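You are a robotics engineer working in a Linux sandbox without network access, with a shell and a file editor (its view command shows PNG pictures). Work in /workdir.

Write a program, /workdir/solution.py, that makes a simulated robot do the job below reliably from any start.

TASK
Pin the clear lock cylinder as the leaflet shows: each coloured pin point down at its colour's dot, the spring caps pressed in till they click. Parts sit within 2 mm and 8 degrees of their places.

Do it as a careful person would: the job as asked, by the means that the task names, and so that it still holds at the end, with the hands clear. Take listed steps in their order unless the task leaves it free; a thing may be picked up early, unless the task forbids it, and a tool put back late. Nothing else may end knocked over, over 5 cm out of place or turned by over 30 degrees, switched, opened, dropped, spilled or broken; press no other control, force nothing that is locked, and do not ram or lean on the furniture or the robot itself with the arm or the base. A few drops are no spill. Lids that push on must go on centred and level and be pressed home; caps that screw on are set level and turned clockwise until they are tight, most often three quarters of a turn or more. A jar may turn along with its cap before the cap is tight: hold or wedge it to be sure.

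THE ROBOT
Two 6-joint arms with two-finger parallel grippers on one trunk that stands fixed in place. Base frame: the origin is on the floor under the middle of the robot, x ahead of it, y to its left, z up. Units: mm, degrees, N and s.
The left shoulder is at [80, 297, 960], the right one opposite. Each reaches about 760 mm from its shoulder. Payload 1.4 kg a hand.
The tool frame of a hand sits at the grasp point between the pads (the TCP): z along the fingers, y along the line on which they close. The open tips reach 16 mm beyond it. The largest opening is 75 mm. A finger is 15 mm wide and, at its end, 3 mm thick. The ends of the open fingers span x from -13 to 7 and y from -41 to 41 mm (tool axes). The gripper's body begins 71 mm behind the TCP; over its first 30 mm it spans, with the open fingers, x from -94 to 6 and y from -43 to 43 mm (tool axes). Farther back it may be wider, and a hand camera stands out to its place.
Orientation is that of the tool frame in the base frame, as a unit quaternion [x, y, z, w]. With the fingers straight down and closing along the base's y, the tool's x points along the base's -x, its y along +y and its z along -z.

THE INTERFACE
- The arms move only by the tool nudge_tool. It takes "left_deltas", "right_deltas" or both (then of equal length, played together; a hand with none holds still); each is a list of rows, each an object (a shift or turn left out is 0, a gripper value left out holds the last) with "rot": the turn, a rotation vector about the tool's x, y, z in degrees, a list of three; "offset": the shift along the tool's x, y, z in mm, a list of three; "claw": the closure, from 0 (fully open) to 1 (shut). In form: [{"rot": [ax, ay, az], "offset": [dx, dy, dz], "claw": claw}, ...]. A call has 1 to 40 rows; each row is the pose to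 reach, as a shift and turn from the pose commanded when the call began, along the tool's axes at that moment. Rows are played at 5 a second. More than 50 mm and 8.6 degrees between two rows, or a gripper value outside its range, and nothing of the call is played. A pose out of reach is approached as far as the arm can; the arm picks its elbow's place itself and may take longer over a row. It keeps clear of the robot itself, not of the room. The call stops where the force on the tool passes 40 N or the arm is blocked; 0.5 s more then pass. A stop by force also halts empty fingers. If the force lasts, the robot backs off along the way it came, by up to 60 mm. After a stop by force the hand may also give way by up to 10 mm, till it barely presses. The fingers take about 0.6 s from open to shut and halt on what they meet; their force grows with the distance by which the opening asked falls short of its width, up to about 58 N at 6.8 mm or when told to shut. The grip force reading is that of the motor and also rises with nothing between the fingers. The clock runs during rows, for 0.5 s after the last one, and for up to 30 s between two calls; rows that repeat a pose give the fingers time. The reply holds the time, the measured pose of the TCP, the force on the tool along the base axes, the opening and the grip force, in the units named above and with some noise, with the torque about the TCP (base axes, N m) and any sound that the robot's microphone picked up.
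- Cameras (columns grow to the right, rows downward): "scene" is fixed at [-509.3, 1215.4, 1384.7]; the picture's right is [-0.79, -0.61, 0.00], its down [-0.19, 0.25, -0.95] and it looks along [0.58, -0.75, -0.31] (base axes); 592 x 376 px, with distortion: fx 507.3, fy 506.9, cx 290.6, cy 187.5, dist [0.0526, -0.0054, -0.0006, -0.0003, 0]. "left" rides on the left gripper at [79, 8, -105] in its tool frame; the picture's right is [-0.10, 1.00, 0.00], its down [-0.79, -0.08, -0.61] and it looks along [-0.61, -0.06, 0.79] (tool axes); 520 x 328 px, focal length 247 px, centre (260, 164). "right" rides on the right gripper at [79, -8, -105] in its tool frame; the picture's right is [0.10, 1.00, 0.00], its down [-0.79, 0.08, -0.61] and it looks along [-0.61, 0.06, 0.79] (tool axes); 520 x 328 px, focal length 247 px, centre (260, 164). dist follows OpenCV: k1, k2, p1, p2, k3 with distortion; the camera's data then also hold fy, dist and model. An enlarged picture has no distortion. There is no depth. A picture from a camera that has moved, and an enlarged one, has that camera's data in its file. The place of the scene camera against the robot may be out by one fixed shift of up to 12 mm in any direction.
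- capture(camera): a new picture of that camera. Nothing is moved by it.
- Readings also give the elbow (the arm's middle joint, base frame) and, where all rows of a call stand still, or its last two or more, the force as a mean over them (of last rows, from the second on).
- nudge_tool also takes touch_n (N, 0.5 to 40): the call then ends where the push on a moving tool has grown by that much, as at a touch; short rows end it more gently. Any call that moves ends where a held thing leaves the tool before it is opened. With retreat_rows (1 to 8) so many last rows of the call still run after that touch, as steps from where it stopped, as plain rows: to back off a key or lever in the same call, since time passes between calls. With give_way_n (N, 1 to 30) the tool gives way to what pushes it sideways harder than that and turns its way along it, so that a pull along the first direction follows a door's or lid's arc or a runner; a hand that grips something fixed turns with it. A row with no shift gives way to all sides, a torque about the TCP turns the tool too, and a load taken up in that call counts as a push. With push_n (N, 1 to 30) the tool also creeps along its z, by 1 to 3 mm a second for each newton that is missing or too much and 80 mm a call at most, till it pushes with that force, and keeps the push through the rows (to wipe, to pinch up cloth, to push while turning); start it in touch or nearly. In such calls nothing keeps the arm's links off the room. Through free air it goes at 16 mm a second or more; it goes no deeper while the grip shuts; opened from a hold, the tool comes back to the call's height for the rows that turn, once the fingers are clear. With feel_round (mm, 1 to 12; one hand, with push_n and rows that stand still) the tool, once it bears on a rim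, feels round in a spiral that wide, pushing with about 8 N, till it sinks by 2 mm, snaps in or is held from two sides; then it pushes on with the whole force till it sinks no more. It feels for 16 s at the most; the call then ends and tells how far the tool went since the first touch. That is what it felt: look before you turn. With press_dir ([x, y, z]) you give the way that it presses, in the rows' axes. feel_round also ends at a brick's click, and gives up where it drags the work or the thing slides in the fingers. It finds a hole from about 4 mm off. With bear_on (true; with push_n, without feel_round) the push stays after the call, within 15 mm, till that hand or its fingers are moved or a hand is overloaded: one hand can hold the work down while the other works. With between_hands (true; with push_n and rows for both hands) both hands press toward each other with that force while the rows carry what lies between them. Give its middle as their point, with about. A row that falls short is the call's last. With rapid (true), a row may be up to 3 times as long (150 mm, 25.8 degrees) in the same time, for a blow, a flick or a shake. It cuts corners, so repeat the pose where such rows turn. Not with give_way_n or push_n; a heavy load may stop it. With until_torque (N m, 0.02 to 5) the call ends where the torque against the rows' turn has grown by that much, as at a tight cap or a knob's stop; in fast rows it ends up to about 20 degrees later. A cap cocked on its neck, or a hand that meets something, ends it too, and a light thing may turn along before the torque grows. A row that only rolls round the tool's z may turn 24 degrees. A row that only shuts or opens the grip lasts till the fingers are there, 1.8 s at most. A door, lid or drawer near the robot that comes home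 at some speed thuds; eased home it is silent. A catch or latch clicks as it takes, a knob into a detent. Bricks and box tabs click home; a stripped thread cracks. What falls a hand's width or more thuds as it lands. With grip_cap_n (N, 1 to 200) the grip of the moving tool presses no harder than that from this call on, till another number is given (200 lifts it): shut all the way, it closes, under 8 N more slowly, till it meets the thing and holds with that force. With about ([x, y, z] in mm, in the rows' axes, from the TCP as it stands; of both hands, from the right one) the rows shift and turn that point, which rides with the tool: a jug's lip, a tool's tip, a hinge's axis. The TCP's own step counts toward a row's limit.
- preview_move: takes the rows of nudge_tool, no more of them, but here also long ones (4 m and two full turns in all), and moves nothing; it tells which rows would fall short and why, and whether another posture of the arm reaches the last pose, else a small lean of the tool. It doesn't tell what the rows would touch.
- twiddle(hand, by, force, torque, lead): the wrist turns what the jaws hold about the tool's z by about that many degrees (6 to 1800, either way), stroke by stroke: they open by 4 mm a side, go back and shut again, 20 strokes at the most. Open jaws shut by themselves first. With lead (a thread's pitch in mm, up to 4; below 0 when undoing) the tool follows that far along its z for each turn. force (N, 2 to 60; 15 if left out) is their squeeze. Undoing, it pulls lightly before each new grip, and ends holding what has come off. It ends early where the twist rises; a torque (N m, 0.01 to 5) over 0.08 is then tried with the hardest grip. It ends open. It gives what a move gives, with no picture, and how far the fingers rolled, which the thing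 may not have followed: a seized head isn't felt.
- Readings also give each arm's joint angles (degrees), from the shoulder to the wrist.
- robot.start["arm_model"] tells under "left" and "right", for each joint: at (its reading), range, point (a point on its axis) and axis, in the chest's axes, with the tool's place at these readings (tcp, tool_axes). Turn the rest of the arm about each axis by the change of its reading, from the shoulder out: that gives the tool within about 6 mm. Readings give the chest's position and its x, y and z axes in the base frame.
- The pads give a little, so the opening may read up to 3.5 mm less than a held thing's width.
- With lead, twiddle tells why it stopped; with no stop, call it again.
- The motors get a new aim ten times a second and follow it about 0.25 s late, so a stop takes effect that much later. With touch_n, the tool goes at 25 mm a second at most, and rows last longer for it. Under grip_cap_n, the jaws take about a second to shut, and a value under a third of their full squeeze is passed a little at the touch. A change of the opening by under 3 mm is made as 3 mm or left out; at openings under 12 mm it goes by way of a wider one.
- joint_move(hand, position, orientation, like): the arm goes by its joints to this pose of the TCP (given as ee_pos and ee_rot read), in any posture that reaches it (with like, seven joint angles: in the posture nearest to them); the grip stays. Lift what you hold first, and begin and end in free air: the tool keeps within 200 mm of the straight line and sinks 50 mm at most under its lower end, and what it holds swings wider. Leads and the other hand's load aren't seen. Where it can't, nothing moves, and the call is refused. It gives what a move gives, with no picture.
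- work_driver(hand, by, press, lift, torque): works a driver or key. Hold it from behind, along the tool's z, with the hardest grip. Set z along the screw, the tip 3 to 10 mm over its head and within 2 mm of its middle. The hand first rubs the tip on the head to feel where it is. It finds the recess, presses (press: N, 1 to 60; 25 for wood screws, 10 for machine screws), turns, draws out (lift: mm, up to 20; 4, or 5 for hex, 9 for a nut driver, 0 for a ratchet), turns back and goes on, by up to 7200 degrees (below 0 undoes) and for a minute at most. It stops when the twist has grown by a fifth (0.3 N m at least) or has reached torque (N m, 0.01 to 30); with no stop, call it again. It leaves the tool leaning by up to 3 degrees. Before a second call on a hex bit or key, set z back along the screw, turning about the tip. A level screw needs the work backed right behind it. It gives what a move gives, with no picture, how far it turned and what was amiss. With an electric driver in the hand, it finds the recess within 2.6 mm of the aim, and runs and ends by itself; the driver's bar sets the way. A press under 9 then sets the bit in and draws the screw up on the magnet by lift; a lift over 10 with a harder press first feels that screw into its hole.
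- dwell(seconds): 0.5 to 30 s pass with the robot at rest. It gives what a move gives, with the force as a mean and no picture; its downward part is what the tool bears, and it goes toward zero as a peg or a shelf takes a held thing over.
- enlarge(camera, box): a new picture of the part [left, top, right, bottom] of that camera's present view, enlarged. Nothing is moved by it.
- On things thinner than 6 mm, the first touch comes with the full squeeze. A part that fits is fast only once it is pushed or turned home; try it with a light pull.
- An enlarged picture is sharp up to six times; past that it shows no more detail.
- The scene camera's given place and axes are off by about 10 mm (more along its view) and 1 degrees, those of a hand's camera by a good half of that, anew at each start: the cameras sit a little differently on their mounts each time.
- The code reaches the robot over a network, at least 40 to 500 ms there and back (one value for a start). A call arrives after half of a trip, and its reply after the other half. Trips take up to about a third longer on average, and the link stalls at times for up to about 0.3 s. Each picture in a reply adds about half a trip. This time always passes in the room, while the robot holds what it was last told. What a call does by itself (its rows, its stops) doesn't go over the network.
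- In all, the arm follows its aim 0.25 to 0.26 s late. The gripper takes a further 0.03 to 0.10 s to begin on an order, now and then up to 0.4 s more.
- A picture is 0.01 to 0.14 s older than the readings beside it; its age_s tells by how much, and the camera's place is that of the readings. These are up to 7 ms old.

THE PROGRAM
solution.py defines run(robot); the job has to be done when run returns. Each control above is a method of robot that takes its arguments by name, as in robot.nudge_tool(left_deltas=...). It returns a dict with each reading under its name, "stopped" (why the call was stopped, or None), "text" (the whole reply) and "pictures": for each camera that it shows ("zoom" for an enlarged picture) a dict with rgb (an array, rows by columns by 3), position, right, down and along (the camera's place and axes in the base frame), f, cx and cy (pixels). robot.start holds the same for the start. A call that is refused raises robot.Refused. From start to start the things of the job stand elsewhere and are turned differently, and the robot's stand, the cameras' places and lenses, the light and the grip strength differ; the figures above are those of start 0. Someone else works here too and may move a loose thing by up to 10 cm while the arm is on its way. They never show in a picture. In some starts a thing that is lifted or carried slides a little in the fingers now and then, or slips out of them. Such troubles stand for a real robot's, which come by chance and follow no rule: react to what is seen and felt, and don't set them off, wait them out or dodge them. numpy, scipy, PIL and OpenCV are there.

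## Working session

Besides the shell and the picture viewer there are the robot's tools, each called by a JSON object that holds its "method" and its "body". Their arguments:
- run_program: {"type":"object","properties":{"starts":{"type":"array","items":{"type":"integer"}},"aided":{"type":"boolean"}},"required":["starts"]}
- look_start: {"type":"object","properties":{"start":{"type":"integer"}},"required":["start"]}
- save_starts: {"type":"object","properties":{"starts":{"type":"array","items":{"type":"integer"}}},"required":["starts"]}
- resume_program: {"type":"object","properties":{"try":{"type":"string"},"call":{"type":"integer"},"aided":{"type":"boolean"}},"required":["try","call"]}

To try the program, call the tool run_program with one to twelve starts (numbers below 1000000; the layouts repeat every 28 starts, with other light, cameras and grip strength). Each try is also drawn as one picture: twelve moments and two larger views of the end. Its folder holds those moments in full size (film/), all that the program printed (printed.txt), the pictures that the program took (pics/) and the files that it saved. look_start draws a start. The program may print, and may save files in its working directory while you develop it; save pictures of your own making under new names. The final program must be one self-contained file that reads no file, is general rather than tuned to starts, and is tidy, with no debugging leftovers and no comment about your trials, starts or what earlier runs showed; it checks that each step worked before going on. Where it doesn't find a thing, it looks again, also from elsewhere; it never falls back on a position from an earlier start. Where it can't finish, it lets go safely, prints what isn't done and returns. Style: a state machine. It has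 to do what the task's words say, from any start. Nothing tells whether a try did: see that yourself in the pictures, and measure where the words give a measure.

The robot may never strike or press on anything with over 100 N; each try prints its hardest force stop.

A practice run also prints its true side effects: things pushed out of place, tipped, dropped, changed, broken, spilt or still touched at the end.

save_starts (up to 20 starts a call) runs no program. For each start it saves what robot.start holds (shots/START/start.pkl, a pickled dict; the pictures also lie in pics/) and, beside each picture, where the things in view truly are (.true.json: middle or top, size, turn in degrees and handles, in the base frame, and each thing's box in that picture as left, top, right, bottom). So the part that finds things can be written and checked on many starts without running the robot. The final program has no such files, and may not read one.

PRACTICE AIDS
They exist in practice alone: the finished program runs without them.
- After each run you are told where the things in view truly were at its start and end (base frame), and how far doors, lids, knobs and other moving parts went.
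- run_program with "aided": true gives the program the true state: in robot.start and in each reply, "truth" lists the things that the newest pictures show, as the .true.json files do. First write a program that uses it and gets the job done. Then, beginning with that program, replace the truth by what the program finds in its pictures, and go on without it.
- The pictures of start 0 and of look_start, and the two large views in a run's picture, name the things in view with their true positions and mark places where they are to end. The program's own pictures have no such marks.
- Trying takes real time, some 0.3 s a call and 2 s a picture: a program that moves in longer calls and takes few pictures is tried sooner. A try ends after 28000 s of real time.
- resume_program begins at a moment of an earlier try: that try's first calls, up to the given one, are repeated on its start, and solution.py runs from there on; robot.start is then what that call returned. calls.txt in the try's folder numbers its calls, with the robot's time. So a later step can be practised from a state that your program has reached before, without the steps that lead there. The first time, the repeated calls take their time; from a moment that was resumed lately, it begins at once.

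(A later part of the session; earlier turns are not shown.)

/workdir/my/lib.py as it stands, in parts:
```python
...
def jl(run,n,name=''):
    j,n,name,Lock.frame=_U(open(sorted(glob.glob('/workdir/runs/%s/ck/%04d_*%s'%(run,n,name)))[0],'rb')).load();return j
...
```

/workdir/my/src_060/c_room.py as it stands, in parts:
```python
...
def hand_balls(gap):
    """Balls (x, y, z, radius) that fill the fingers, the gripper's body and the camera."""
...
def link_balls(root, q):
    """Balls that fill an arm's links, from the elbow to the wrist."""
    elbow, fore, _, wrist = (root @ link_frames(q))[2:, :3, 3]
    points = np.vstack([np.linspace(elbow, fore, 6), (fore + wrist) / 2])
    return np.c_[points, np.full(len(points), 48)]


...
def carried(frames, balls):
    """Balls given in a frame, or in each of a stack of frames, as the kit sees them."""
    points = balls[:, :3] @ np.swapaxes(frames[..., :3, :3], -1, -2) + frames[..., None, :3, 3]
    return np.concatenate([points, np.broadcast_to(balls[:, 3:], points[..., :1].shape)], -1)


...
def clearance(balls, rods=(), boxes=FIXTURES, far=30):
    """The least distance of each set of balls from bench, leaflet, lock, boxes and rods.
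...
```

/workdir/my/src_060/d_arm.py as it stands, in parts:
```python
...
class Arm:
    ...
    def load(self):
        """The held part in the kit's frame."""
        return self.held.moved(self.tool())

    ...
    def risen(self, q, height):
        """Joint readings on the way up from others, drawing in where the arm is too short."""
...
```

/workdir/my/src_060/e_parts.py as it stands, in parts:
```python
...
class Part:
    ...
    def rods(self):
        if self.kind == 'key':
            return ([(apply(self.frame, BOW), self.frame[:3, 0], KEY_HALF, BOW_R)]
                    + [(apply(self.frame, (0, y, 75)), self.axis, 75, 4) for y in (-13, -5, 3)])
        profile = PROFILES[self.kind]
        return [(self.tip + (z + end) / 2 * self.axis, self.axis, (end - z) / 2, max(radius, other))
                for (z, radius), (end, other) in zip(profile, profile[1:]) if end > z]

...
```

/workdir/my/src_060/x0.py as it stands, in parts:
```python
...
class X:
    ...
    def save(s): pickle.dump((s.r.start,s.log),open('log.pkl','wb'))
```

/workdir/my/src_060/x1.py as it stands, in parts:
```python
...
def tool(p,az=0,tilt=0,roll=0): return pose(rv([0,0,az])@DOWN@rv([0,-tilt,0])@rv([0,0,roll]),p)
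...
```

```bash
cd /workdir; grep -v "loc right OK" runs/061_start2025/out.txt | cut -c1-200 | head -190
```

```text
#181 RESUMED 049_start2025 carry
#181 INJECT (5, -195, 45) -95 -35
#184   fit 0.92 (0.92 1) key(13.0,60.1,40.0 [  -8.5 -149.1  -41.9]) d [ 0.4 -0.9  2.9] [-0.8 -0.3 -0.7]
#184 BOW in hand [-0.8 -4.5  9.3]
#186     glide tip [ 12.6 -94.9  45.4] [ 1.6 35.4 -4.6] F [-0.1, -0.3, 0.3] gap 61.6
#187     grip pad [  -6.2 -260.7   36.5] F [1.3, -0.3, 0.5] gap 74.6
Setback: the key was let go
#187 == recover t=390
#188 == survey t=392
#189     grip pad [  -7.4 -260.9   75. ] F [1.4, 0.1, -1.6] gap 0.0
#209 leaflet (array([182.,  24.]), np.float64(-4.0))
#209 KEYS 0.51 key(16.7,-193.0,14.2 [ 1.  89.1 -1.2]) 0.17 key(29.2,-180.6,102.1 [ 94.3  12.  -15.4])
#209 KEYS 0.16 key(136.8,-198.2,36.9 [-5.9 -9.4 -0.5]) 0.16 key(137.4,-188.6,33.5 [-3.6 -9.4 -0.3]) 0.08 key(-2.2,-134.0,42.9 [  16.    10.6 -178.8])
#209 SELECT {'key': 1} 0.37 key51
#209 LOOSE {} cap(-121.9,-50.2,30.7 h141 t0) cap(-122.0,-92.1,30.9 h-33 t0) cap(-122.0,34.0,30.8 h-64 t0) cap(-121.9,-8.0,30.9 h-124 t0) blue(-32.1,222.1,26.8 h-59 t0) green(-89.0,199.0,23.6 h-112 t0)
#209 == rescue t=416
#209 == choose t=416
#209 PLAN key(16.7,-193.0,14.1 [ 0.9 89.2 -1.2]) right mat None cost 40.3 10 0.45 w 63.68 73.68 z [ 1. -0.  0.] [  8.  56.  70.  49.  -1. -18.]
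#209 == approach t=416
#213   fit 0.85 (0.85 1) key(17.3,-192.6,13.4 [ 1.1 88.9 -0.8]) d [ 0.6  0.3 -0.7] [-0.1  0.3  0.2]
#213 == grasp t=438
#214     glide pad [  11.4 -258.9   50.8] miss [ 0.5 -0.2  1.4  0.  -0.2 -0.1] F [-2.7, -0.6, 0.2] gap 73.8
#214     trim pad [  11.4 -258.9   50.8] miss [ 0.5 -0.2  1.4  0.  -0.2 -0.1] F [-2.7, -0.6, 0.2] gap 73.8
#215     glide pad [  11.6 -259.3   19.5] miss [ 0.5 -0.1 -3.3 -0.  -0.2 -0.1] F [1.3, 0.0, 3.7] gap 73.8
#221     trim pad [  11.4 -259.3   18.8] miss [ 0.7 -0.1 -2.6 -0.1  0.2 -0.1] F [5.2, 0.9, 4.9] gap 73.7
#222     glide pad [  11.2 -259.6   18.8] miss [ 0.9  0.3 -5.7  0.   0.2  0.1] F [-3.9, -0.2, 3.1] gap 73.8
#223     grip pad [  12.9 -258.5   19.8] F [-0.8, -0.8, 3.3] gap 0.0
#224     grip pad [  12.3 -256.5   19.8] F [-0.4, 1.5, 5.1] gap 73.9
Setback: the fingers missed the key
#224 == recover t=458
#225 == survey t=460
#225 LOOSE {} cap(-121.9,-50.2,30.7 h141 t0) cap(-122.0,-92.1,30.9 h-33 t0) cap(-122.0,34.0,30.8 h-64 t0) cap(-121.9,-8.0,30.9 h-124 t0) blue(-32.1,222.1,26.8 h-59 t0) green(-89.0,199.0,23.6 h-112 t0)
#225 == rescue t=460
#225 == choose t=460
#225 PLAN key(17.3,-192.6,13.4 [ 1.1 88.9 -0.8]) right mat None cost 50.13 13 9.39 w 54.0 64.0 z [ 1. -0.  0.] [ 11.  48.  85.  41.  -0. -77.]
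#225 == approach t=460
#226     grip pad [  11.  -256.3   57.6] F [1.5, 0.9, -1.2] gap 64.1
#230   fit 0.96 (0.08 23) key(20.9,-206.3,13.1 [-1.9 89.8  1.5]) d [  3.6 -13.7  -0.3] [-3.4 -0.4 -0.8]
Setback: the key lies otherwise than was thought
#230 == recover t=474
#231 == survey t=478
#231 LOOSE {} cap(-121.9,-50.2,30.7 h141 t0) cap(-122.0,-92.1,30.9 h-33 t0) cap(-122.0,34.0,30.8 h-64 t0) cap(-121.9,-8.0,30.9 h-124 t0) blue(-32.1,222.1,26.8 h-59 t0) green(-89.0,199.0,23.6 h-112 t0)
#231 == rescue t=478
#231 == choose t=478
#231 PLAN key(20.9,-206.3,13.1 [-1.9 89.8  1.5]) right mat None cost 45.66 13 3.55 w 54.0 64.0 z [ 1. -0.  0.] [  9.  49.  82.  43.  -1. -83.]
#231 == approach t=478
#235   fit 0.93 (0.93 1) key(21.4,-206.5,14.2 [-1.8 89.9  1.6]) d [ 0.5 -0.2  1. ] [ 0.   0.1 -0.1]
#235 == grasp t=488
#236     glide pad [  17.  -275.8   51. ] miss [ 2.3  0.1  2.3  0.1 -0.4  0. ] F [-1.3, 0.0, 0.7] gap 64.1
#237     trim pad [  18.2 -275.8   52.2] miss [ 1.   0.   1.1  0.1 -0.2  0. ] F [-2.4, -0.3, 0.0] gap 64.1
#238     glide pad [  17.9 -276.    15.9] miss [ 1.4  0.2  1.4  0.  -0.4  0.1] F [0.3, 0.2, 0.6] gap 64.1
#239     trim pad [  19.4 -275.9   16.3] miss [-0.1  0.1  1.   0.  -0.1  0.2] F [-0.7, 0.1, -0.4] gap 64.1
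#240     glide pad [  19.2 -276.1   14.4] miss [ 0.1  0.4 -0.1  0.1 -0.2  0.2] F [1.5, 0.9, 4.8] gap 64.0
#241     grip pad [  20.2 -275.9   14.1] F [-0.8, 0.6, 4.1] gap 52.2
#242     glide tip [  17.  -107.    59.1] [-1.9 89.6  1.7] F [1.2, 0.3, -2.4] gap 52.2
#242 == carry t=504
#243 STOP stopped in row 4 (right hand): the held thing left the tool; the commanded pose is now the measured one []
Setback: the key slipped out of the fingers
#245 == recover t=508
#246 == survey t=510
#262 KEYS 0.52 key(22.4,-207.4,14.5 [ 1.4 89.  -1.8]) 0.52 key(22.4,-207.4,14.5 [ 1.4 89.  -1.8]) 0.52 key(22.4,-207.4,14.5 [ 1.4 89.  -1.7])
#262 KEYS 0.13 key(-46.6,-302.1,33.8 [ -7.    2.2 -90.2]) 0.13 key(-37.8,-302.1,35.2 [ -7.4   2.7 -90.2]) 0.12 key(18.6,-300.8,34.2 [ -6.6   1.9 -90.6])
#262 SELECT {'key': 1} 0.37 key51
#262 LOOSE {} cap(-121.9,-50.2,30.7 h141 t0) cap(-122.0,-92.1,30.9 h-33 t0) cap(-122.0,34.0,30.8 h-64 t0) cap(-121.9,-8.0,30.9 h-124 t0) blue(-32.1,222.1,26.8 h-59 t0) green(-89.0,199.0,23.6 h-112 t0)
#262 == rescue t=531
#262 == choose t=531
#262 PLAN key(22.4,-207.4,14.4 [ 1.4 89.  -1.8]) right mat None cost 46.92 13 3.17 w 54.0 64.0 z [ 0.94  0.   -0.34] [  1.  46.  87.  40.  19. -87.]
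#262 == approach t=531
#267   fit 0.9 (0.90 1) key(22.4,-206.6,14.4 [ 1.4 90.  -1.6]) d [ 0.   0.8 -0. ] [-0.1  0.1 -1. ]
#267 == grasp t=559
#268     glide pad [  14.8 -276.6   17.4] miss [ 0.6 -0.2  1.2 -0.  -0.  -0. ] F [-0.7, -0.4, 1.9] gap 63.4
#271     trim pad [  15.2 -276.9   18.2] miss [ 0.3  0.1  0.4  0.  -0.  -0. ] F [-0.3, 0.3, -0.2] gap 63.4
#272     glide pad [  15.  -277.1   16.4] miss [ 0.4  0.3 -0.8  0.   0.   0.1] F [0.2, 0.2, 2.8] gap 63.4
#273     grip pad [  15.7 -277.1   16.3] F [-0.2, 1.2, 3.0] gap 52.2
#274     glide tip [  25.9 -106.5   58.6] [ 1.5 89.9 -1.4] F [-0.1, 0.4, -1.7] gap 52.2
#274 == carry t=574
#278   fit 0.88 (0.88 1) key(-63.0,-4.9,43.1 [ 79.2 -51.4  51.4]) d [2.9 0.1 5.3] [ 0.3 -4.   0.2]
#278 BOW in hand [ 3.5 -0.  13.6]
#282   fit 0.87 (0.87 1) key(-63.1,-4.9,43.4 [ 79.3 -51.5  51.3]) d [-0.1  0.   0.3] [0.  0.  0.1]
#282 BOW in hand [ 3.4  0.  13.9]
#282 == lay_down t=585
#283     glide tip [ 120.6 -182.5   20.9] [ 86.6  56.4 -85.8] F [-0.1, 0.6, 0.2] gap 52.2
#284     trim tip [ 119.5 -183.1   17.8] [ 86.7  56.5 -85.5] F [0.8, 0.3, 0.4] gap 52.2
#285     glide tip [ 118.9 -183.    14.5] [ 86.2  56.6 -86. ] F [-2.4, -0.6, -0.1] gap 52.2
#286     grip pad [ -35.2 -111.2   17.4] F [-1.0, -1.1, -0.8] gap 64.3
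#287     glide pad [ -37.6 -112.1   58.2] miss [ 2.   0.5  4.2  0.3 -0.4 -0.3] F [0.2, 0.0, -0.8] gap 64.3
#287 == choose t=597
#287 PLAN key(27.0,-143.8,14.0 [ 86.1  56.6 -86.1]) right mat None cost 30.06 10 3.49 w 63.68 73.68 z [ 0.71 -0.63 -0.33] [ 22.  31. 131. -31.  12. -11.]
#287 == approach t=597
#291   fit 0.93 (0.93 1) key(27.0,-144.0,13.9 [ 86.4  56.7 -85.9]) d [ 0.  -0.1 -0.1] [-0.   0.1 -0.2]
#291 == grasp t=610
#292     glide pad [ -34.9 -114.8   18.4] miss [ 0.3  0.5  0.1 -0.1 -0.   0.1] F [0.3, -0.9, 1.7] gap 73.3
#292     trim pad [ -34.9 -114.8   18.4] miss [ 0.3  0.5  0.1 -0.1 -0.   0.1] F [0.3, -0.9, 1.7] gap 73.3
#293     glide pad [ -33.6 -113.8   17.8] miss [-1.  -0.5 -2.4  0.   0.4  0.1] F [-1.7, -0.9, 2.9] gap 73.3
#294     grip pad [ -33.2 -113.1   17.9] F [-1.3, -1.1, 2.6] gap 61.5
#295     glide tip [ 117.6 -182.2   58.8] [ 86.1  57.  -85.5] F [-1.2, -0.3, -1.9] gap 61.5
#295 == carry t=622
#300   fit 0.85 (0.85 1) key(-16.5,-61.9,35.4 [142.2 -14.1  58.1]) d [ 0.2 -0.3  0.4] [-0.1 -0.1  0.4]
#300 BOW in hand [ 4.1  4.7 14.1]
#300 == lay_down t=634
#301     glide tip [-109.2 -187.4   32.3] [-3.9 -3.  64.5] F [-1.8, 0.6, -0.4] gap 61.5
#303     trim tip [-106.6 -187.9   30.3] [-4.4 -2.7 64.1] F [0.4, 0.5, -1.0] gap 61.5
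#304     glide tip [-107.5 -188.1   27.7] [-4.3 -2.7 64.3] F [-4.8, 2.7, 0.9] gap 61.5
#305     grip pad [  39.1 -263.3   41.3] F [-2.1, 0.4, 3.0] gap 73.3
#306     glide pad [  56.9 -269.4   80. ] miss [ 0.5 -2.9 -0.7 -0.1  0.1 -0.5] F [-1.0, 1.2, -0.9] gap 73.5
#306 == choose t=648
#306 PLAN key(-18.5,-230.8,36.5 [-4.4 -2.8 64.4]) right bore None cost 10.77 2.75 3.7 w 63.65 73.65 z [ 0.64 -0.66 -0.38] [ -7.  66.  52.  65.  45. -65.]
#306 == approach t=648
#311   loc right FAIL 0.35 [-0. -0. -0.] lock [ 0.2 -0.   0.1]
#311   fit 0.76 (0.22 23) key(-5.0,-234.7,38.3 [-3.4 -3.6 64.5]) d [13.6 -3.9  1.8] [0.4 0.1 1.2]
Setback: the key lies otherwise than was thought
#311 == recover t=659
#312 STOP stopped in row 5 (right hand): the force on the tool passed its limit at 40 N (the readings are from after the stop); the commanded pose is now the measured one []
#314 == survey t=665
#314 LOOSE {} key(-5.0,-234.7,38.3 [-3.4 -3.6 64.5]) cap(-121.9,-50.2,30.7 h141 t0) cap(-122.0,-92.1,30.9 h-33 t0) cap(-122.0,34.0,30.8 h-64 t0) cap(-121.9,-8.0,30.9 h-124 t0) blue(-32.1,222.1,26.8 h-
#314 == rescue t=665
#314 == choose t=665
#314 PLAN key(-5.0,-234.7,38.3 [-3.4 -3.6 64.5]) right bore None cost 12.38 3.25 4.86 w 63.65 73.65 z [ 0.77 -0.56 -0.32] [-10.  67.  55.  60.  55. -66.]
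#314 == approach t=665
#322   loc right FAIL 0.48 [-0. -0. -0.] lock [ 0.2 -0.   0.1]
#322   fit 0.79 (0.30 23) key(-10.8,-231.4,35.9 [-4.3 -2.4 63.4]) d [-5.8  3.2 -2.3] [-0.2 -1.  -1.6]
Setback: the key lies otherwise than was thought
#322 == recover t=672
#323 == survey t=676
#323 LOOSE {} key(-10.8,-231.4,35.9 [-4.3 -2.4 63.4]) cap(-121.9,-50.2,30.7 h141 t0) cap(-122.0,-92.1,30.9 h-33 t0) cap(-122.0,34.0,30.8 h-64 t0) cap(-121.9,-8.0,30.9 h-124 t0) blue(-32.1,222.1,26.8 h
#323 == rescue t=676
#323 == finish t=676
Not done: the key is not in; chamber 1 lacks its key pin; chamber 2 lacks its key pin; chamber 3 lacks its key pin; chamber 4 lacks its key pin; chamber 5 lacks its key pin; chamber 6 lacks its key pi
calls 324 real 295 cpu 65
```

```bash
cd /workdir; cat src/d_arm.py
```

```text
# ---------------------------------------------------------------- one arm

STIFFNESS = np.radians([80, 80, 80, 12, 12, 12])       # N m for each degree of a joint
FRICTION = np.array([.26, .28, .4, .5, .5, .42])       # degrees by which a joint trails its aim
WEIGHT = dict(core=3., key=1.1)


class Trouble(Exception):
    """A step did not work out."""


def read_camera(picture):
    axes = Rotation.from_matrix(np.array([picture[k] for k in ('right', 'down', 'along')]).T)
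    return pose(axes.as_matrix(), picture['position'])


class Arm:
    """One arm with its camera: learns where the hand truly is and moves it in the kit's frame."""

    # What the arm's readings leave out: joint zeros, camera mount, shoulder place, sag,
    # play, and a remainder that fades as the joints move on.
    ZERO, MOUNT, SHOULDER, SAG, PLAY, REST = (slice(6 * k, 6 * k + 6) for k in range(6))
    USUAL = np.r_[np.zeros(18), 0, .05, .02, .5, .4, 0, -.17, -.05, 0, -.03, -.03, -.06, np.zeros(6)]
    DOUBT = np.r_[.6, .6, .6, 3, 3, 3, 5, 5, 6, 1, 1, 1, 15, 15, 15, .4, .4, 4,
                  .001, .05, .1, .3, .3, .001, .08, .03, .03, .04, .04, .04,
                  .12, .05, .05, .1, .1, .1]

    def __init__(self, robot, name):
        self.robot, self.name = robot, name
        self.side = 1 if name == 'left' else -1
        start = robot.start
        first_joint = np.array(start['arm_model'][name]['point'][0]) * (1, 1, 0)
        self.shoulder = pose(at=np.round(start['chest position']) + first_joint)
        self.home = np.array([45 * self.side, 0, 100, 70, 0, 0.])
        self.unlearn()
        self.way, self.lag, self.friction = np.zeros(6), np.zeros(6), FRICTION
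        self.q = self.aim = self.joints(start)
        self.gap = start[name + '_finger_gap']
        self.reply = start
        self.mount = inv(self.read_pose(start)) @ read_camera(start['pictures'][name])
        self.wide = View(start['pictures'][name])
        self.knows_fingers = self.knows_aim = self.crept = False
        self.held = None                            # the part in the fingers, in the tool's frame
        self.lost = None                            # the last one, where it left them unasked
        self.shunned = []                           # poses of the tool in which a step has failed
        self.sounds = ''
        self.other = None

    # ---- readings

    def read_pose(self, reply):
        return pose(Rotation.from_quat(reply[self.name + '_ee_rot']).as_matrix(),
                    reply[self.name + '_ee_pos'])

    def joints(self, reply):
        """The joint angles, made finer by the tool's pose in the same reply."""
        a, s = reply[self.name + '_joint angles'], self.side
        q = np.array([-s * a[0], a[1], a[3], a[4], s * (a[5] - 90), -s * a[6]])
        model, read = self.shoulder @ forward(q), self.read_pose(reply)
        weight = 1 / np.array([.08, .08, .08, .04, .04, .04])
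        miss = weight * np.r_[read[:3, 3] - model[:3, 3], turn_of(read @ inv(model))]
        slopes = jacobian(q) * weight[:, None]
        return q + np.linalg.solve(slopes.T @ slopes + np.eye(6) / .035**2, slopes.T @ miss)

    def note(self, reply):
        q = self.joints(reply)
        moved = q - self.q
        self.way = np.clip(self.way + moved * (np.abs(moved) > .04) / .15, -1, 1)
        keep = np.ones(len(self.errors))
        keep[self.REST] = np.exp(-.003 - np.abs(moved) / 3 - np.abs(moved).max() / 20)
        self.errors = self.errors * keep
        self.spread = self.spread * np.outer(keep, keep) + np.diag((1 - keep**2) * self.DOUBT**2)
        self.q, self.gap, self.reply = q, reply[self.name + '_finger_gap'], reply
        self.sounds += str(reply.get('heard') or '')
        self.friction = FRICTION + (0, .07, 0, 0, 0, 0) * np.abs(gravity_torque(q))
        self.lag = self.aim + self.droop(q) - q

    def strain(self):
        """How far each joint is held off its aim, beyond what friction explains."""
        return self.lag - np.clip(self.lag, -1.3 * self.friction, 1.3 * self.friction)

    def give(self, q, point, force):
        """How far the joints yield to a force (N, in the kit's axes) on a point of the tool."""
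        return np.degrees(force @ self.root[:3, :3] @ jacobian(q, point)[:3]) / 1000 / STIFFNESS

    def droop(self, q):
        if self.held is None or self.held.small:
            return np.zeros(6)
        return self.give(q, self.held.middle, -WEIGHT[self.held.kind] * EZ)

    # ---- where the hand truly is

    def bent(self, q, errors, torque):
        return (q + errors[self.ZERO] + errors[self.SAG] * torque + errors[self.PLAY] * self.way
                + errors[self.REST] - .07 * self.strain())

    def camera(self, errors=None, torque=None):
        errors = self.errors if errors is None else errors
        torque = gravity_torque(self.q) if torque is None else torque
        return (self.in_kit @ twist(errors[self.SHOULDER]) @ forward(self.bent(self.q, errors, torque))
                @ self.mount @ twist(errors[self.MOUNT]))

    @property
    def root(self):
        return self.in_kit @ twist(self.errors[self.SHOULDER])

    @property
    def lens(self):
        """The camera's pose in the tool's frame."""
        return self.mount @ twist(self.errors[self.MOUNT])

    def tool(self, q=None):
        """The true pose of the tool, now or at other joint readings."""
        q = self.q if q is None else q
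        return self.root @ forward(self.bent(q, self.errors, gravity_torque(q)))

    def load(self):
        """The held part in the kit's frame."""
        return self.held.moved(self.tool())

    def solve(self, tool):
        """The joint readings at which the tool truly has a pose (roughly, for a stack of poses)."""
        q = inverse(inv(self.root) @ tool)
        near = q - self.errors[self.ZERO] if q.ndim == 1 and not np.isnan(q).any() else self.q
        return q - self.bent(0, self.errors, gravity_torque(near))

    def camera_slopes(self):
        torque = gravity_torque(self.q)
        back = inv(self.camera(torque=torque))
        steps = np.array([back @ self.camera(self.errors + .001 * e, torque)
                          for e in np.eye(len(self.errors))])
        return np.c_[steps[:, :3, 3], np.degrees(steps[:, (2, 0, 1), (1, 2, 0)])].T / .001

    def unlearn(self):
        self.in_kit, self.errors, self.spread = None, self.USUAL.copy(), np.diag(self.DOUBT**2)

    def learn(self, seen, information):
        """Takes a camera pose, found with this much information, into the arm's errors."""
        noise = inv(information + 1e-6 * np.eye(6)) + np.diag([.1, .1, .1, .02, .02, .02])**2
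        before = self.errors
        for _ in range(3):
            slopes, step = self.camera_slopes(), inv(self.camera()) @ seen
            miss = np.r_[step[:3, 3], turn_of(step)]
            gain = self.spread @ slopes.T @ inv(slopes @ self.spread @ slopes.T + noise)
            self.errors = before + gain @ (miss + slopes @ (self.errors - before))
            if norm(miss) < 3:
                break
        self.spread = self.spread - gain @ slopes @ self.spread
        self.spread = (self.spread + self.spread.T) / 2

    # ---- looking

    def view_of(self, picture):
        self.crept |= stride(read_camera(picture), self.read_pose(self.reply) @ self.mount) > 2.3
        margin = 1 if self.knows_fingers else 8
        hidden = [apply(inv(self.lens), hull) for hull in hand_hulls(self.gap, margin)]
        return View(picture, None if self.in_kit is None else self.camera(), hidden)

    def snap(self):
        return self.view_of(self.robot.capture(camera=self.name)['pictures'][self.name])

    def enlarge(self, pixel, times):
        half = self.wide.size / times / 2
        middle = np.clip(pixel, half, self.wide.size - half)
        box = np.rint(np.r_[middle - half, middle + half]).astype(int).tolist()
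        return self.view_of(self.robot.enlarge(camera=self.name, box=box)['pictures']['zoom'])

    def panorama(self):
        """The whole view at twice the detail, put together from its enlarged quarters."""
        w, h = (self.wide.size // 2).tolist()
        tiles = [[self.robot.enlarge(camera=self.name, box=[x, y, x + w, y + h])['pictures']['zoom']
                  for x in (0, w)] for y in (0, h)]
        whole = joined(*[joined(upper['rgb'], lower['rgb']) for upper, lower in zip(*tiles)])
        return self.view_of(dict(tiles[0][0], rgb=whole))

    def close_up(self, point, span):
        """An enlarged view, span mm high, round a point."""
        wide = self.wide
        wide.camera = self.camera()
        return self.enlarge(wide.project(point), np.clip(wide.size[1] / span / wide.scale(point), 1.2, 6))

    def at_rest(self, take):
        """The views that take() returns, taken again if the arm has moved since its last readings."""
        for _ in range(3):
            self.crept = False
            views = take()
            if not self.crept:
                break
            self.note(self.robot.dwell(seconds=1))
        return views

    def locate(self, views, rods=()):
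        """Corrects the hand's place by views taken just now; tells how well they matched the kit."""
        slopes, camera = self.camera_slopes(), self.camera()
        spread = slopes @ self.spread @ slopes.T + np.diag([.15, .15, .15, .03, .03, .03])**2
        for widen, enough in ((1, .4), (12, .52)):
            x, information, share, lock = fit_camera(views, camera, spread * widen, rods, .3 * widen)
            if share > enough:
                break
        else:
            return 0
        if widen > 1:
            self.spread[self.REST, self.REST] += widen * np.diag(self.DOUBT[self.REST]**2)
        unbiased = x + np.linalg.solve(information + 1e-3 * np.eye(6), inv(spread * widen) @ x)
        self.learn(camera @ twist(unbiased), information)
        Lock.frame = lock
        for view in views:
            view.camera = self.camera()
        return share

    def learn_fingers(self):
        """Finds how the camera sits on the hand from the fingers' outline, open and shut."""
        views = []
        for gap in (FULL_GAP, 20):
            self.grip(gap)
            views.append(self.enlarge((260, 185), 2.2))
            views[-1].free[:], views[-1].gap = 1, self.gap
        spread = self.spread[self.MOUNT, self.MOUNT]
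        x, information, share = fit_edges(
            views, lambda eye, x, view: finger_edges(view.gap),
            lambda x, view: inv(self.mount @ twist(self.errors[self.MOUNT] + x)), spread)
        if share > .5:
            noise = inv(information + 1e-6 * np.eye(6)) + np.diag([.3, .1, .3, .02, .02, .02])**2
            gain = self.spread[:, self.MOUNT] @ inv(spread + noise)
            self.errors = self.errors + self.spread[:, self.MOUNT] @ inv(spread) @ x
            self.spread = self.spread - gain @ self.spread[self.MOUNT]
            self.knows_fingers = True

    # ---- moving

    def anchor(self):
        """Makes the present pose the commanded one, so that the aim is known exactly."""
        here = self.shoulder @ forward(self.q)
        self.aim, self.knows_aim = self.q, True
        try:
            self.note(self.robot.joint_move(
                hand=self.name, position=here[:3, 3].tolist(),
                orientation=Rotation.from_matrix(here[:3, :3]).as_quat().tolist(),
                like=self.reply[self.name + '_joint angles']))
        except self.robot.Refused:
            self.knows_aim = False

    def play(self, aims, gap=None, **options):
        """Sends joint aims as rows, the fingers going to gap at the end; tells whether all were played."""
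        aims = [row for a, b in zip([self.aim, *aims], aims)
                for row in np.linspace(a, b, 2 + int(stride(forward(a), forward(b)) / 45))[1:]]
        for first in range(0, len(aims), 40):
            batch, back = aims[first:first + 40], inv(forward(self.aim))
            steps = [back @ forward(aim) for aim in batch]
            rows = [dict(rot=turn_of(s).tolist(), offset=s[:3, 3].tolist()) for s in steps]
            if gap is not None and first + 40 >= len(aims):
                for row in rows[-3:]:
                    row['claw'] = float(np.clip(1 - gap / FULL_GAP, 0, 1))
            reply = self.robot.nudge_tool(**{self.name + '_deltas': rows}, **options)
            self.aim = batch[-1]
            self.note(reply)
            self.other.note(reply)
            cut_short = reply['stopped'] or 'short by' in reply['text']
            for arm in (self.other, self):
                # A stop takes the aims of both arms away.
                if cut_short or not arm.knows_aim:
                    arm.anchor()
            if self.held and self.gap < 2:
                self.lost, self.held = self.load(), None
                raise Trouble(f'the {self.lost.kind} slipped out of the fingers')
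            if cut_short:
                return False
        return True

    def follow(self, path, gap=None, push=np.zeros(6)):
        """Takes the joints along a path, aiming past it by what friction holds them back."""
        aims, at = [], self.q
        lead = np.clip(self.lag / self.friction, -.5, .5)
        path = np.array(path)
        moving = np.abs(path - at).max(0) > .03
        for k, q in enumerate(path):
            ahead = path[min(k + 1, len(path) - 1)] - at
            lead = np.where(moving & (np.abs(ahead) > .01), np.sign(ahead), lead)
            aims.append(q - self.droop(q) + lead * self.friction + push)
            at = q
        return self.play(aims, gap)

    def travel(self, *stations, gap=None, pace=30):
        """Goes by the joints through other joint readings, easing in and out."""
        corners = np.vstack([np.linspace(a, b, 7)[:-1] for a, b in zip([self.q, *stations], stations)]
                            + [stations[-1]])
        poses = [forward(q) for q in corners]
        gone = np.cumsum([0, *map(stride, poses, poses[1:])])
        marks = gone[-1] * eased(gone[-1] / pace)
        return self.follow(np.array([np.interp(marks, gone, joint) for joint in corners.T]).T, gap)

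    def route(self, goal, room):
        """Stations on a free way to other joint readings; room(q) is the clearance along a path."""
        ends = min(room(self.q[None])[0], 14), min(room(goal[None])[0], 14)
        best, widest = [goal], -np.inf
        for lift, lower, home in [(0, 0, 0), (40, 0, 0), (0, 40, 0), (40, 40, 0), (100, 40, 0),
                                  (40, 100, 0), (160, 0, 0), (0, 160, 0), (160, 50, 0),
                                  (50, 160, 0), (160, 160, 0), (160, 160, 1)]:
            stations = [*self.risen(self.q, lift), *[self.home] * home,
                        *self.risen(goal, lower)[::-1], goal]
            path = np.vstack([np.linspace(a, b, 3 + int(np.abs(a - b).max() / 2))
                              for a, b in zip([self.q, *stations], stations)])
            tips = np.array([forward(q)[:3, 3] for q in path])
            wanted = np.minimum(14, np.minimum(ends[0] - 1.5 + .1 * norm(tips - tips[0]),
                                               ends[1] - 1.5 + .1 * norm(tips - tips[-1])))
            spare = (room(path) - wanted).min()
            if spare > widest:
                best, widest = stations, spare
            if spare >= 0:
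                break
        if widest < -8:
            raise Trouble(f'no free way for the {self.name} hand')
        return best

    def risen(self, q, height):
        """Joint readings on the way up from others, drawing in where the arm is too short."""
        stations, tool = [], forward(q)
        for _ in range(0, height, 20):
            tool = shifted(tool, 20 * EZ)
            for _ in range(12):
                if joint_room(inverse(tool)) > 0:
                    q = inverse(tool)
                    break
                tool = shifted(tool, -4 * unit(tool[:3, 3] * (1, 1, 0)))
            else:
                q = np.clip(q - (0, 2.5, 0, 0, 0, 0), JOINT_LOW, JOINT_HIGH)
                tool = forward(q)
            stations.append(q)
        return stations

    def balls(self):
        """The whole arm as it stands, for the other arm to keep clear of."""
        return np.vstack([carried(self.tool(), hand_balls(self.gap)[-41:]),
                          carried(self.tool(), np.array([[-10, 0, -12, 22 + self.gap / 3]])),
                          link_balls(self.root, self.q)])

    def glide(self, goal, pace=12, gap=None, push=np.zeros(6)):
        """Takes the tool along a straight line to a pose."""
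        here = self.tool()
        rows = max(norm(goal[:3, 3] - here[:3, 3]) / pace, norm(turn_of(inv(here) @ goal)) / 4)
        path = [self.solve(between(here, goal, s)) for s in eased(rows)]
        if joint_room(np.array(path)).min() < -2.5:
            raise Trouble(f'the {self.name} hand cannot reach')
        return self.follow(path, gap, push)

    def miss(self, goal, point):
        here = self.tool()
        return np.r_[apply(goal, point) - apply(here, point), turn_of(goal @ inv(here))]

    def trim(self, goal, point=(0, 0, 0), within=(.6, .6, 1.2), turned=1.2, tries=6):
        """Works a point of the tool to its goal with the few joints that serve best.

        A joint at rest jumps when it breaks free, so each one that moves adds some scatter.
        """
        weight = 1 / np.r_[within, np.broadcast_to(turned, 3)]
        extra = np.zeros(6)
        for _ in range(tries):
            miss = self.miss(goal, point) * weight
            if np.abs(miss).max() < 1:
                return True
            axes = np.kron(np.eye(2), self.root[:3, :3])
            step = fewest_joints(axes @ jacobian(self.q, point) * weight[:, None], miss,
                                 .17 * self.friction)
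            before, way = self.q, np.sign(step)
            extra = np.where(extra * way > 0, extra, 0)
            resting = np.clip(self.lag, -.5 * self.friction, .5 * self.friction)
            aim = self.q - self.droop(self.q) + np.where(way, step + way * self.friction + extra, resting)
            if not self.play([aim - .5 * step, aim - .15 * step, aim]):
                return False
            extra += np.where((self.q - before) * way < .3 * np.abs(step), .2 * way * self.friction, 0)
        return np.abs(self.miss(goal, point) * weight).max() < 1

    def lean(self, rest, point, forces):
        """From the aim rest, leans a point of the tool on what it touches with each force in turn."""
        return self.play([rest + self.give(self.q, point, force) for force in forces])

    def grip(self, gap, force=200):
        self.play([self.aim], gap, grip_cap_n=force)


def stride(a, b):
    """The size of a step between two poses in mm, a degree counting as six."""
    return max(norm(a[:3, 3] - b[:3, 3]), 6 * norm(turn_of(inv(a) @ b)))


def eased(rows):
    """Shares of a way that would take so many rows at full pace, with a soft start and end."""
    count = int(np.ceil(rows)) + 3
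    speed = np.minimum(1, np.minimum(np.arange(1, count + 1) / 2.5, np.arange(count, 0, -1) / 4.5))
    return np.cumsum(speed) / speed.sum()


def fewest_joints(slopes, miss, scatter):
    """The joint step with the least expected miss, counting each moved joint's scatter."""
    best, least = None, np.inf
    for chosen in list(itertools.product((0, 1), repeat=6))[1:]:
        used = slopes * chosen
        step = np.linalg.solve(used.T @ used + .02 * np.eye(6), used.T @ miss)
        stuck = np.abs(step) < 1.2 * scatter
        cost = ((miss - used @ step)**2).sum() + ((used * scatter * (1 + stuck))**2).sum()
        if cost < least:
            best, least = step, cost
    return best


def sweeping(push, toward):
    """Forces that keep up a push while a sideways force grows, weaving from side to side."""
    share = np.linspace(0, 1, 13)[:, None]
    weave = .6 * np.sin(5 * np.pi * share) * np.cross(unit(push), toward)
    return [*(push + (.3 + .7 * share) * (toward + weave)), 1.5 * push, 1.5 * push]
```

```bash
cd /workdir; cat > /tmp/t.py <<'EOF'
import pickle,numpy as np
f=open('runs/061_start2025/log.pk','rb');L=[]
try:
    while 1: L.append(pickle.load(f))
except EOFError: pass
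for i,(n,k,r) in enumerate(L):
    c=181+i
    if 306<=c<=315 and 'right_joint angles' in r: print(c,n,r['right_joint angles'],r['right_ee_pos'],r['right_ft_force'],r['right_elbow'],r['stopped'],len(k.get('right_deltas',[])), k.get('right_deltas',[None])[-1] if c==312 else '')
print(L[312-181][2]['text'])
EOF
python3 /tmp/t.py; ls runs/061_start2025 runs/061_start2025/film
```

```text
306 nudge_tool [-15.8, 60.8, 0.0, 67.2, 60.9, 43.1, 102.9] [549.4, -282.3, 829.4] [-1.0, 1.2, -0.9] [301.1, -368.1, 1089.1] None 11 
307 nudge_tool [-7.9, 71.3, 0.0, 31.6, 73.4, 44.8, -66.0] [586.3, -282.6, 827.6] [-6.2, 1.4, -0.7] [328.0, -336.8, 1044.0] None 40 
308 nudge_tool [-7.8, 72.4, 0.0, 30.9, 72.7, 44.8, -66.0] [588.5, -282.2, 821.1] [-5.8, 2.1, -0.9] [329.0, -336.9, 1040.0] None 1 
312 nudge_tool [-8.1, 69.8, 0.0, 33.3, 65.1, 44.7, -66.2] [614.8, -288.4, 835.1] [4.0, -0.9, -0.5] [324.9, -337.9, 1051.1] stopped in row 5 (right hand): the force on the tool passed its limit at 40 N (the readings are from after the stop); the commanded pose is now the measured one 5 {'rot': [6.528711585809468, -2.8559195921133274, -6.772252671195929], 'offset': [-43.02209732002831, -7.691457306629559, -44.45373768923956]}
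313 joint_move [-8.1, 71.5, 0.0, 31.9, 69.2, 44.8, -66.2] [600.6, -286.0, 824.5] [7.5, -1.1, 0.0] [328.0, -338.0, 1044.1] None 0 
314 joint_move [-8.1, 70.7, 0.0, 33.6, 65.4, 44.8, -66.2] [610.3, -287.4, 825.5] [-4.9, 1.3, -0.8] [326.1, -338.1, 1047.0] None 0 
315 nudge_tool [-10.9, 73.2, 0.0, 35.8, 75.9, 35.2, -67.6] [562.6, -282.3, 812.4] [-6.1, 3.5, 0.8] [328.1, -352.0, 1036.1] None 8 
time: 663.3
left_ee_pos: [249.2, 492.2, 1000.3]
left_ee_rot: [-0.38, 0.92, 0.033, 0.088]
left_ft_force: [0.7, 0.1, 0.2]
left_ft_torque: [-0.01, 0.02, -0.01]
left_finger_gap: 26.3
left_grasp_force: 0.0
left_joint angles: [-45.6, -0.8, 0.0, 99.8, 70.1, 89.6, -0.6]
left_elbow: [72.0, 311.9, 1223.9]
right_ee_pos: [614.8, -288.4, 835.1]
right_ee_rot: [-0.481, 0.783, 0.248, 0.307]
right_ft_force: [4.0, -0.9, -0.5]
right_ft_torque: [-0.03, -0.08, -0.03]
right_finger_gap: 73.5
right_grasp_force: 0.0
right_joint angles: [-8.1, 69.8, 0.0, 33.3, 65.1, 44.7, -66.2]
right_elbow: [324.9, -337.9, 1051.1]
right joints allow a turn about the tool's z of: [10.0, -50.0]
chest position: [-0.2, -0.1, 959.9]
chest axes: [[1.0, 0.0, 0.0001], [0.0, 1.0, 0.0], [-0.0001, 0.0, 1.0]]
stops so far: 1, the hardest at 40 N
stopped in row 5 (right hand): the force on the tool passed its limit at 40 N (the readings are from after the stop); the commanded pose is now the measured one
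runs/061_start2025:
calls.txt
ck
d_184_hand_key.jpg
d_213_pre_key.jpg
d_230_pre_key.jpg
d_235_pre_key.jpg
d_267_pre_key.jpg
d_278_hand_key.jpg
d_282_hand_key.jpg
d_291_pre_key.jpg
d_300_hand_key.jpg
d_311_pre_key.jpg
d_322_pre_key.jpg
film
film.png
log.pk
out.txt
pics
printed.txt
solution.py
views.pk

runs/061_start2025/film:
00_377s.png
01_402s.png
02_438s.png
03_470s.png
04_496s.png
05_525s.png
06_525s.png
07_557s.png
08_589s.png
09_621s.png
10_658s.png
11_683s.png
```

```bash
cd /workdir; grep -n "JOINT_LOW\|JOINT_HIGH" src/a_base.py; cat > /tmp/t.py <<'EOF'
exec(open('/workdir/my/lib.py').read())
j=jl('061_start2025',311,'recover');arm=j.arm
print(arm.q.round(1),[q.round(1) for q in arm.risen(arm.q,40)])
for q in [arm.q]+arm.risen(arm.q,40):
    print(clearance(carried(arm.tool(q),hand_balls(74)),j.rods()),clearance(link_balls(arm.root,q),j.rods()), arm.tool(q)[:3,3].round())
print(arm.errors.round(2))
print(np.sqrt(np.diag(arm.spread)).round(2))
EOF
OMP_NUM_THREADS=1 python3 /tmp/t.py
```

```text
139:JOINT_LOW = np.array([-140, -85, 21, -85, -84, -114.])
140:JOINT_HIGH = np.array([140, 114, 170, 85, 84, 114.])
185:    return np.nan_to_num(np.minimum(q - JOINT_LOW, JOINT_HIGH - q), nan=-99).min(-1)
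[ -7.8  72.4  30.9  72.7  45.2 -66. ] [array([ -7.8,  73.4,  24.3,  78.3,  45.2, -66. ]), array([ -7.9,  71.9,  22.8,  81.4,  45.2, -66.1])]
9.254932104956405 30.0 [  91. -283.   78.]
28.997384776208154 30.0 [  91. -283.   98.]
30.0 30.0 [  88. -283.  118.]
[  0.     0.36  -0.11   4.52   0.53  -0.2    3.62  -0.84   2.78  -0.72   0.12  -0.24  11.    -1.04 -10.23  -0.01  -1.19  -0.02   0.     0.05   0.09   0.34   0.68   0.    -0.17  -0.09  -0.02  -0.05  -0.04  -0.05  -0.
   0.     0.     0.     0.     0.  ]
[0.59 0.17 0.24 0.08 0.04 0.08 0.17 0.11 0.17 0.03 0.05 0.06 0.27 0.28 0.5  0.05 0.08 0.59 0.   0.01 0.04 0.06 0.12 0.   0.02 0.01 0.02 0.02 0.02 0.02 0.12 0.05 0.05 0.1  0.1  0.1 ]
```

View /workdir/runs/061_start2025/d_311_pre_key.jpg

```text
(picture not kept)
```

```bash
cd /workdir; sed -n 128,202p src/a_base.py; cat src/c_room.py | sed -n 1,120p; cat > my/rollim.py <<'EOF'
import pickle,glob,re,numpy as np
R=[]
for d in sorted(glob.glob('/workdir/runs/*/log.pk')):
    f=open(d,'rb')
    try:
        while 1:
            n,k,r=pickle.load(f)
            for m in re.finditer(r"(left|right) joints allow a turn about the tool's z of: \[(.*?), (.*?)\]",r.get('text','')):
                a=r[m[1]+'_joint angles'];s=1 if m[1]=='left' else -1
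                R.append([s,-s*a[0],a[1],a[3],a[4],s*(a[5]-90),-s*a[6],float(m[2]),float(m[3]),int(d.split('/')[3][:3])])
    except Exception as e: pass
R=np.array(R);np.save('/workdir/my/rollim.npy',R);print(R.shape)
EOF
time python3 my/rollim.py
```

```text
    @classmethod
    def to_kit(cls, points):
        return apply(cls.frame, points)

    @classmethod
    def from_kit(cls, points):
        return apply(inv(cls.frame), points)


# ---------------------------------------------------------------- arm kinematics

JOINT_LOW = np.array([-140, -85, 21, -85, -84, -114.])
JOINT_HIGH = np.array([140, 114, 170, 85, 84, 114.])
JOINT_AXIS = (2, 1, 1, 1, 2, 0)
JOINT_ZERO = (0, 0, 90, 0, 0, 0)
LINKS = ((0, 0, 0), (20, 0, 0), (0, 0, 264), (245, 0, 60), (74, 0, 0), (0, 0, 0))
FLANGE = pose(turn([0, 90, 0]), (166.3, 0, -44))
LINK_MASS = np.array([0, 1.47, .98, .47, .4, .7])
LINK_MIDDLE = ((0, 0, 0), (0, 0, 130), (120, 0, 55), (60, 0, 50), (35, 0, 0), (80, 0, 0))


def link_frames(q):
    frame, frames = np.eye(4), []
    for value, axis, zero, link in zip(q, JOINT_AXIS, JOINT_ZERO, LINKS):
        frame = frame @ pose(turn(np.eye(3)[axis] * (value - zero)), link)
        frames.append(frame)
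    return np.array(frames)


def forward(q):
    """The tool's pose, seen from the first joint's axis at shoulder height."""
    return link_frames(q)[-1] @ FLANGE


def inverse(tool):
    """Joint angles for one tool pose or a stack of them; NaN where out of reach."""
    flange = tool @ inv(FLANGE)
    wrist, axes = flange[..., :3, 3], flange[..., :3, :3]
    first = np.arctan2(wrist[..., 1], wrist[..., 0])
    cos, sin = np.cos(first)[..., None], np.sin(first)[..., None]
    out = cos * axes[..., 0, :] + sin * axes[..., 1, :]
    side = cos * axes[..., 1, :] - sin * axes[..., 0, :]
    pitch = np.arctan2(-axes[..., 2, 0], out[..., 0])
    reach = norm(wrist[..., :2]) - LINKS[1][0] - LINKS[4][0] * np.cos(pitch)
    rise = wrist[..., 2] + LINKS[4][0] * np.sin(pitch)
    upper, fore = norm(LINKS[2]), norm(LINKS[3])
    with np.errstate(invalid='ignore'):
        bend = np.arccos((reach**2 + rise**2 - upper**2 - fore**2) / (2 * upper * fore))
    second = np.arctan2(reach, rise) - np.arctan2(fore * np.sin(bend), upper + fore * np.cos(bend))
    third = bend + np.arctan2(LINKS[3][2], LINKS[3][0])
    return np.degrees(np.stack([first, second, third, pitch - second - third + np.pi / 2,
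                                np.arcsin(np.clip(side[..., 0], -1, 1)),
                                np.arctan2(-side[..., 2], side[..., 1])], -1))


def joint_room(q):
    """Degrees left to the nearest joint limit; negative where the pose can't be had."""
    return np.nan_to_num(np.minimum(q - JOINT_LOW, JOINT_HIGH - q), nan=-99).min(-1)


def gravity_torque(q):
    frames = link_frames(q)
    middles = np.einsum('nij,nj->ni', frames[:, :3, :3], LINK_MIDDLE) + frames[:, :3, 3]
    levers = np.einsum('ik,ikj->ij', np.triu(LINK_MASS), middles - frames[:, None, :3, 3])
    return (np.cross(levers, -9.81e-3 * EZ) * frames[np.arange(6), :3, JOINT_AXIS]).sum(1)


def jacobian(q, point=(0, 0, 0)):
    """Shift of a tool point and turn of the tool for one degree of each joint."""
    frames = link_frames(q)
    axes = frames[np.arange(6), :3, JOINT_AXIS]
    levers = apply(frames[-1] @ FLANGE, point) - frames[:, :3, 3]
    return np.vstack([np.radians(np.cross(axes, levers)).T, axes.T])


# ---------------------------------------------------------------- the hand and the room round it

FULL_GAP = 75
FINGER_FACE = 6.3
FINGER_Z = np.array([-60, -50, -40, -13.7, 15.5])
FINGER_THICK = np.array([25, 23, 18.95, 8, 2.55])
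FINGER_BACK = np.array([-94, -70, -52, -26, -3.])
FINGER_TIP = FINGER_Z[-1]


def hand_hulls(gap, margin):
    """Convex pieces of the hand, in tool axes."""
    hulls = [np.array(list(itertools.product((-94, 10), (-50, 50), (-58, -100))), float)]
    for side in (-1, 1):
        slices = [[(x, side * y, z + margin * (z == FINGER_TIP))
                   for x in (back - margin, FINGER_FACE + margin)
                   for y in (gap / 2 - margin, gap / 2 + thick + margin)]
                  for z, thick, back in zip(FINGER_Z, FINGER_THICK, FINGER_BACK)]
        hulls += [np.array(a + b) for a, b in zip(slices, slices[1:])]
    return hulls


def finger_edges(gap):
    """The fingers' outline as their own camera sees it."""
    edges = Edges()
    for side in (-1, 1):
        def at(z, share=1.):
            return FINGER_FACE, side * (gap / 2 + share * np.interp(z, FINGER_Z, FINGER_THICK)), z
        edges.line(at(-40), at(-16), 14, [EX])
        edges.line(at(-12), at(13), 20, [EX])
        edges.line(at(14.5, .2), at(14.5, .7), 6, [EX])
    return edges.rows[:, :3]


@functools.cache
def hand_balls(gap):
    """Balls (x, y, z, radius) that fill the fingers, the gripper's body and the camera."""
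    balls = []
    for z in (14.5, 11, 7, 2, -4, -11, -18, -26, -36, -48):
        radius = max(1.5, np.interp(z, FINGER_Z, FINGER_THICK) / 2)
        front, back = FINGER_FACE - radius, np.interp(z, FINGER_Z, FINGER_BACK) + radius
        for x in np.linspace(front, back, 2 + int((front - back) / (3 + radius))):
            balls += [(x, side * (gap / 2 + radius), z, radius) for side in (-1, 1)]
    balls += [(x, y, -70, 14) for x in (-2, -29, -56, -83) for y in (-44, -15, 15, 44)]
    balls += [(-44, 0, z, 42) for z in (-105, -140, -175)]
    balls += [(x, 0, -118, 14) for x in (10, 35, 60)] + [(87, y, -115, 20) for y in (-6, 6)]
    return np.array(balls)


def link_balls(root, q):
    """Balls that fill an arm's links, from the elbow to the wrist."""
    elbow, fore, _, wrist = (root @ link_frames(q))[2:, :3, 3]
    points = np.vstack([np.linspace(elbow, fore, 6), (fore + wrist) / 2])
    return np.c_[points, np.full(len(points), 48)]


def body_rods(left, right):
    """The robot's beam and the arms' pedestals on it, given the shoulders' places."""
    across = unit(left - right)
    front = (left + right) / 2 + 55 * np.cross(across, EZ)
    return ([(front - down * EZ, across, 455, 35) for down in (125, 160)]
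            + [(shoulder - 60 * EZ, EZ, 100, 58) for shoulder in (left, right)])


def carried(frames, balls):
    """Balls given in a frame, or in each of a stack of frames, as the kit sees them."""
    points = balls[:, :3] @ np.swapaxes(frames[..., :3, :3], -1, -2) + frames[..., None, :3, 3]
    return np.concatenate([points, np.broadcast_to(balls[:, 3:], points[..., :1].shape)], -1)


FIXTURES = [*HOLDER_BLOCKS, RACK_BLOCK, *POSTS, *[block(CRADLE_X, y, 30, 5, 17) for y in (-242, -145)],
            (BOARD[0], BOARD[2], 0, BOARD[1], BOARD[3], MAT_Z)]
HOUSING = [PLINTH, TOWER, block(LOCK_X, 40, 34, 64, 74), block(LOCK_X, 40, 26, 64, 86)]


class Leaflet:
    """It stands somewhere behind the board; till it is found, all the room there counts as taken."""

    FACE, HALF_WIDTH, MARGIN = unit([-.9, 0, .43]), 210, 18
    frame = None

    @classmethod
    def distance(cls, points):
        room = (points - (BOARD[1] + 12) * EX) @ cls.FACE
        if cls.frame is None:
            return room
        local = apply(inv(cls.frame), points)
        return np.maximum(room, np.maximum(local @ cls.FACE, np.abs(local[:, 1]) - cls.HALF_WIDTH) - cls.MARGIN)


def clearance(balls, rods=(), boxes=FIXTURES, far=30):
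    """The least distance of each set of balls from bench, leaflet, lock, boxes and rods.

    A rod is (middle, axis, half length, radius). Distances beyond far are not told apart.
    """
    def around(local, bounds):
        """For each of the bounds that some balls come near: its index, theirs, and their middles."""
        local = np.ascontiguousarray(local.T)
        low, high = (local - radii).min(1) - far, (local + radii).max(1) + far
        for k in np.nonzero(((bounds[:, 0] < high) & (bounds[:, 1] > low)).all(1))[0]:
            near = np.nonzero(local[2] - radii - far < bounds[k, 1, 2])[0]
            yield k, near, local.take(near, 1)

    points, radii = balls[..., :3].reshape(-1, 3), balls[..., 3].ravel()
    room = np.minimum(points[:, 2], Leaflet.distance(points))
    for local, group in ((Lock.from_kit(points), HOUSING), (points, boxes)):
        corners = np.reshape(group, (-1, 2, 3))
        for k, near, some in around(local, corners):
            beyond = some - np.clip(some, *corners[k, :, :, None])
            room[near] = np.minimum(room[near], np.sqrt((beyond**2).sum(0)))
    if len(rods):
        middles, axes, halves, widths = map(np.array, zip(*rods))
        extents = halves[:, None] * np.abs(axes) + widths[:, None]
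        for k, near, some in around(points, np.stack([middles - extents, middles + extents], 1)):
            way = some - middles[k, :, None]
            along = np.abs(axes[k] @ way)
            across = np.sqrt(np.maximum((way**2).sum(0) - along**2, 0))
            beyond = np.maximum(along - halves[k], 0)**2 + np.maximum(across - widths[k], 0)**2
            room[near] = np.minimum(room[near], np.sqrt(beyond))
    return np.minimum((room - radii).reshape(balls.shape[:-1]).min(-1), far)
(41796, 10)
real	0m2.304s
user	0m1.153s
sys	0m0.320s
```

```bash
cd /workdir; cat > /tmp/t.py <<'EOF'
import numpy as np
np.set_printoptions(suppress=True,linewidth=200,precision=1)
R=np.load('my/rollim.npy');s,q,a,b,run=R[:,0],R[:,1:7],R[:,7],R[:,8],R[:,9]
for i in np.random.default_rng(0).integers(0,len(R),12): print(R[i])
# the roll left to the joint limits
for sg in (1,-1):
    hi=120-sg*q[:,5];lo=-120-sg*q[:,5]
    print(sg,np.percentile(a-hi,[1,10,50,90,99]),np.percentile(b-lo,[1,10,50,90,99]))
EOF
python3 /tmp/t.py
```

```text
[  -1.   -45.3   -0.1  100.4   69.7    0.3   -0.3  120.  -120.    44. ]
[  1.  -13.2  61.9  59.6  62.6  -1.1 -40.1 160.  -70.   38. ]
[ -1.    3.   70.9  37.3  65.4 -14.  106.4  10.  -10.   37. ]
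[   1.   -42.    47.9   59.6   34.    -0.1   -8.   130.  -110.    35. ]
[   1.   -32.2   33.9  125.9  -64.   -18.    -0.2  110.  -110.    35. ]
[   1.   -18.3   32.2   73.7   71.   -11.7   53.7   60.  -180.    25. ]
[  -1.    55.2   59.4   51.7   45.7   -0.2   -1.6  120.  -120.    30. ]
[  1.   20.7  51.2  62.1  41.3  16.4 -58.9 180.  -60.   16. ]
[   1.   -14.5   28.9  138.7  -35.     3.3   -2.1  120.  -120.    34. ]
[  -1.    -2.    27.1  152.1  -32.9   22.8  105.8   10.  -230.    41. ]
[  -1.    24.9   40.9   71.7   59.6   25.1   90.8   20.  -220.    38. ]
[  -1.    36.4   51.9   68.4   32.4    3.9   -1.   120.  -120.    44. ]
1 [-172.7   -8.1   -2.     3.2    9.5] [ -8.9  -2.9   2.1   8.4 157.6]
-1 [-210.6  -60.5   -0.1   89.3  211.6] [-195.2  -55.8    0.3  130.7  213.3]
```

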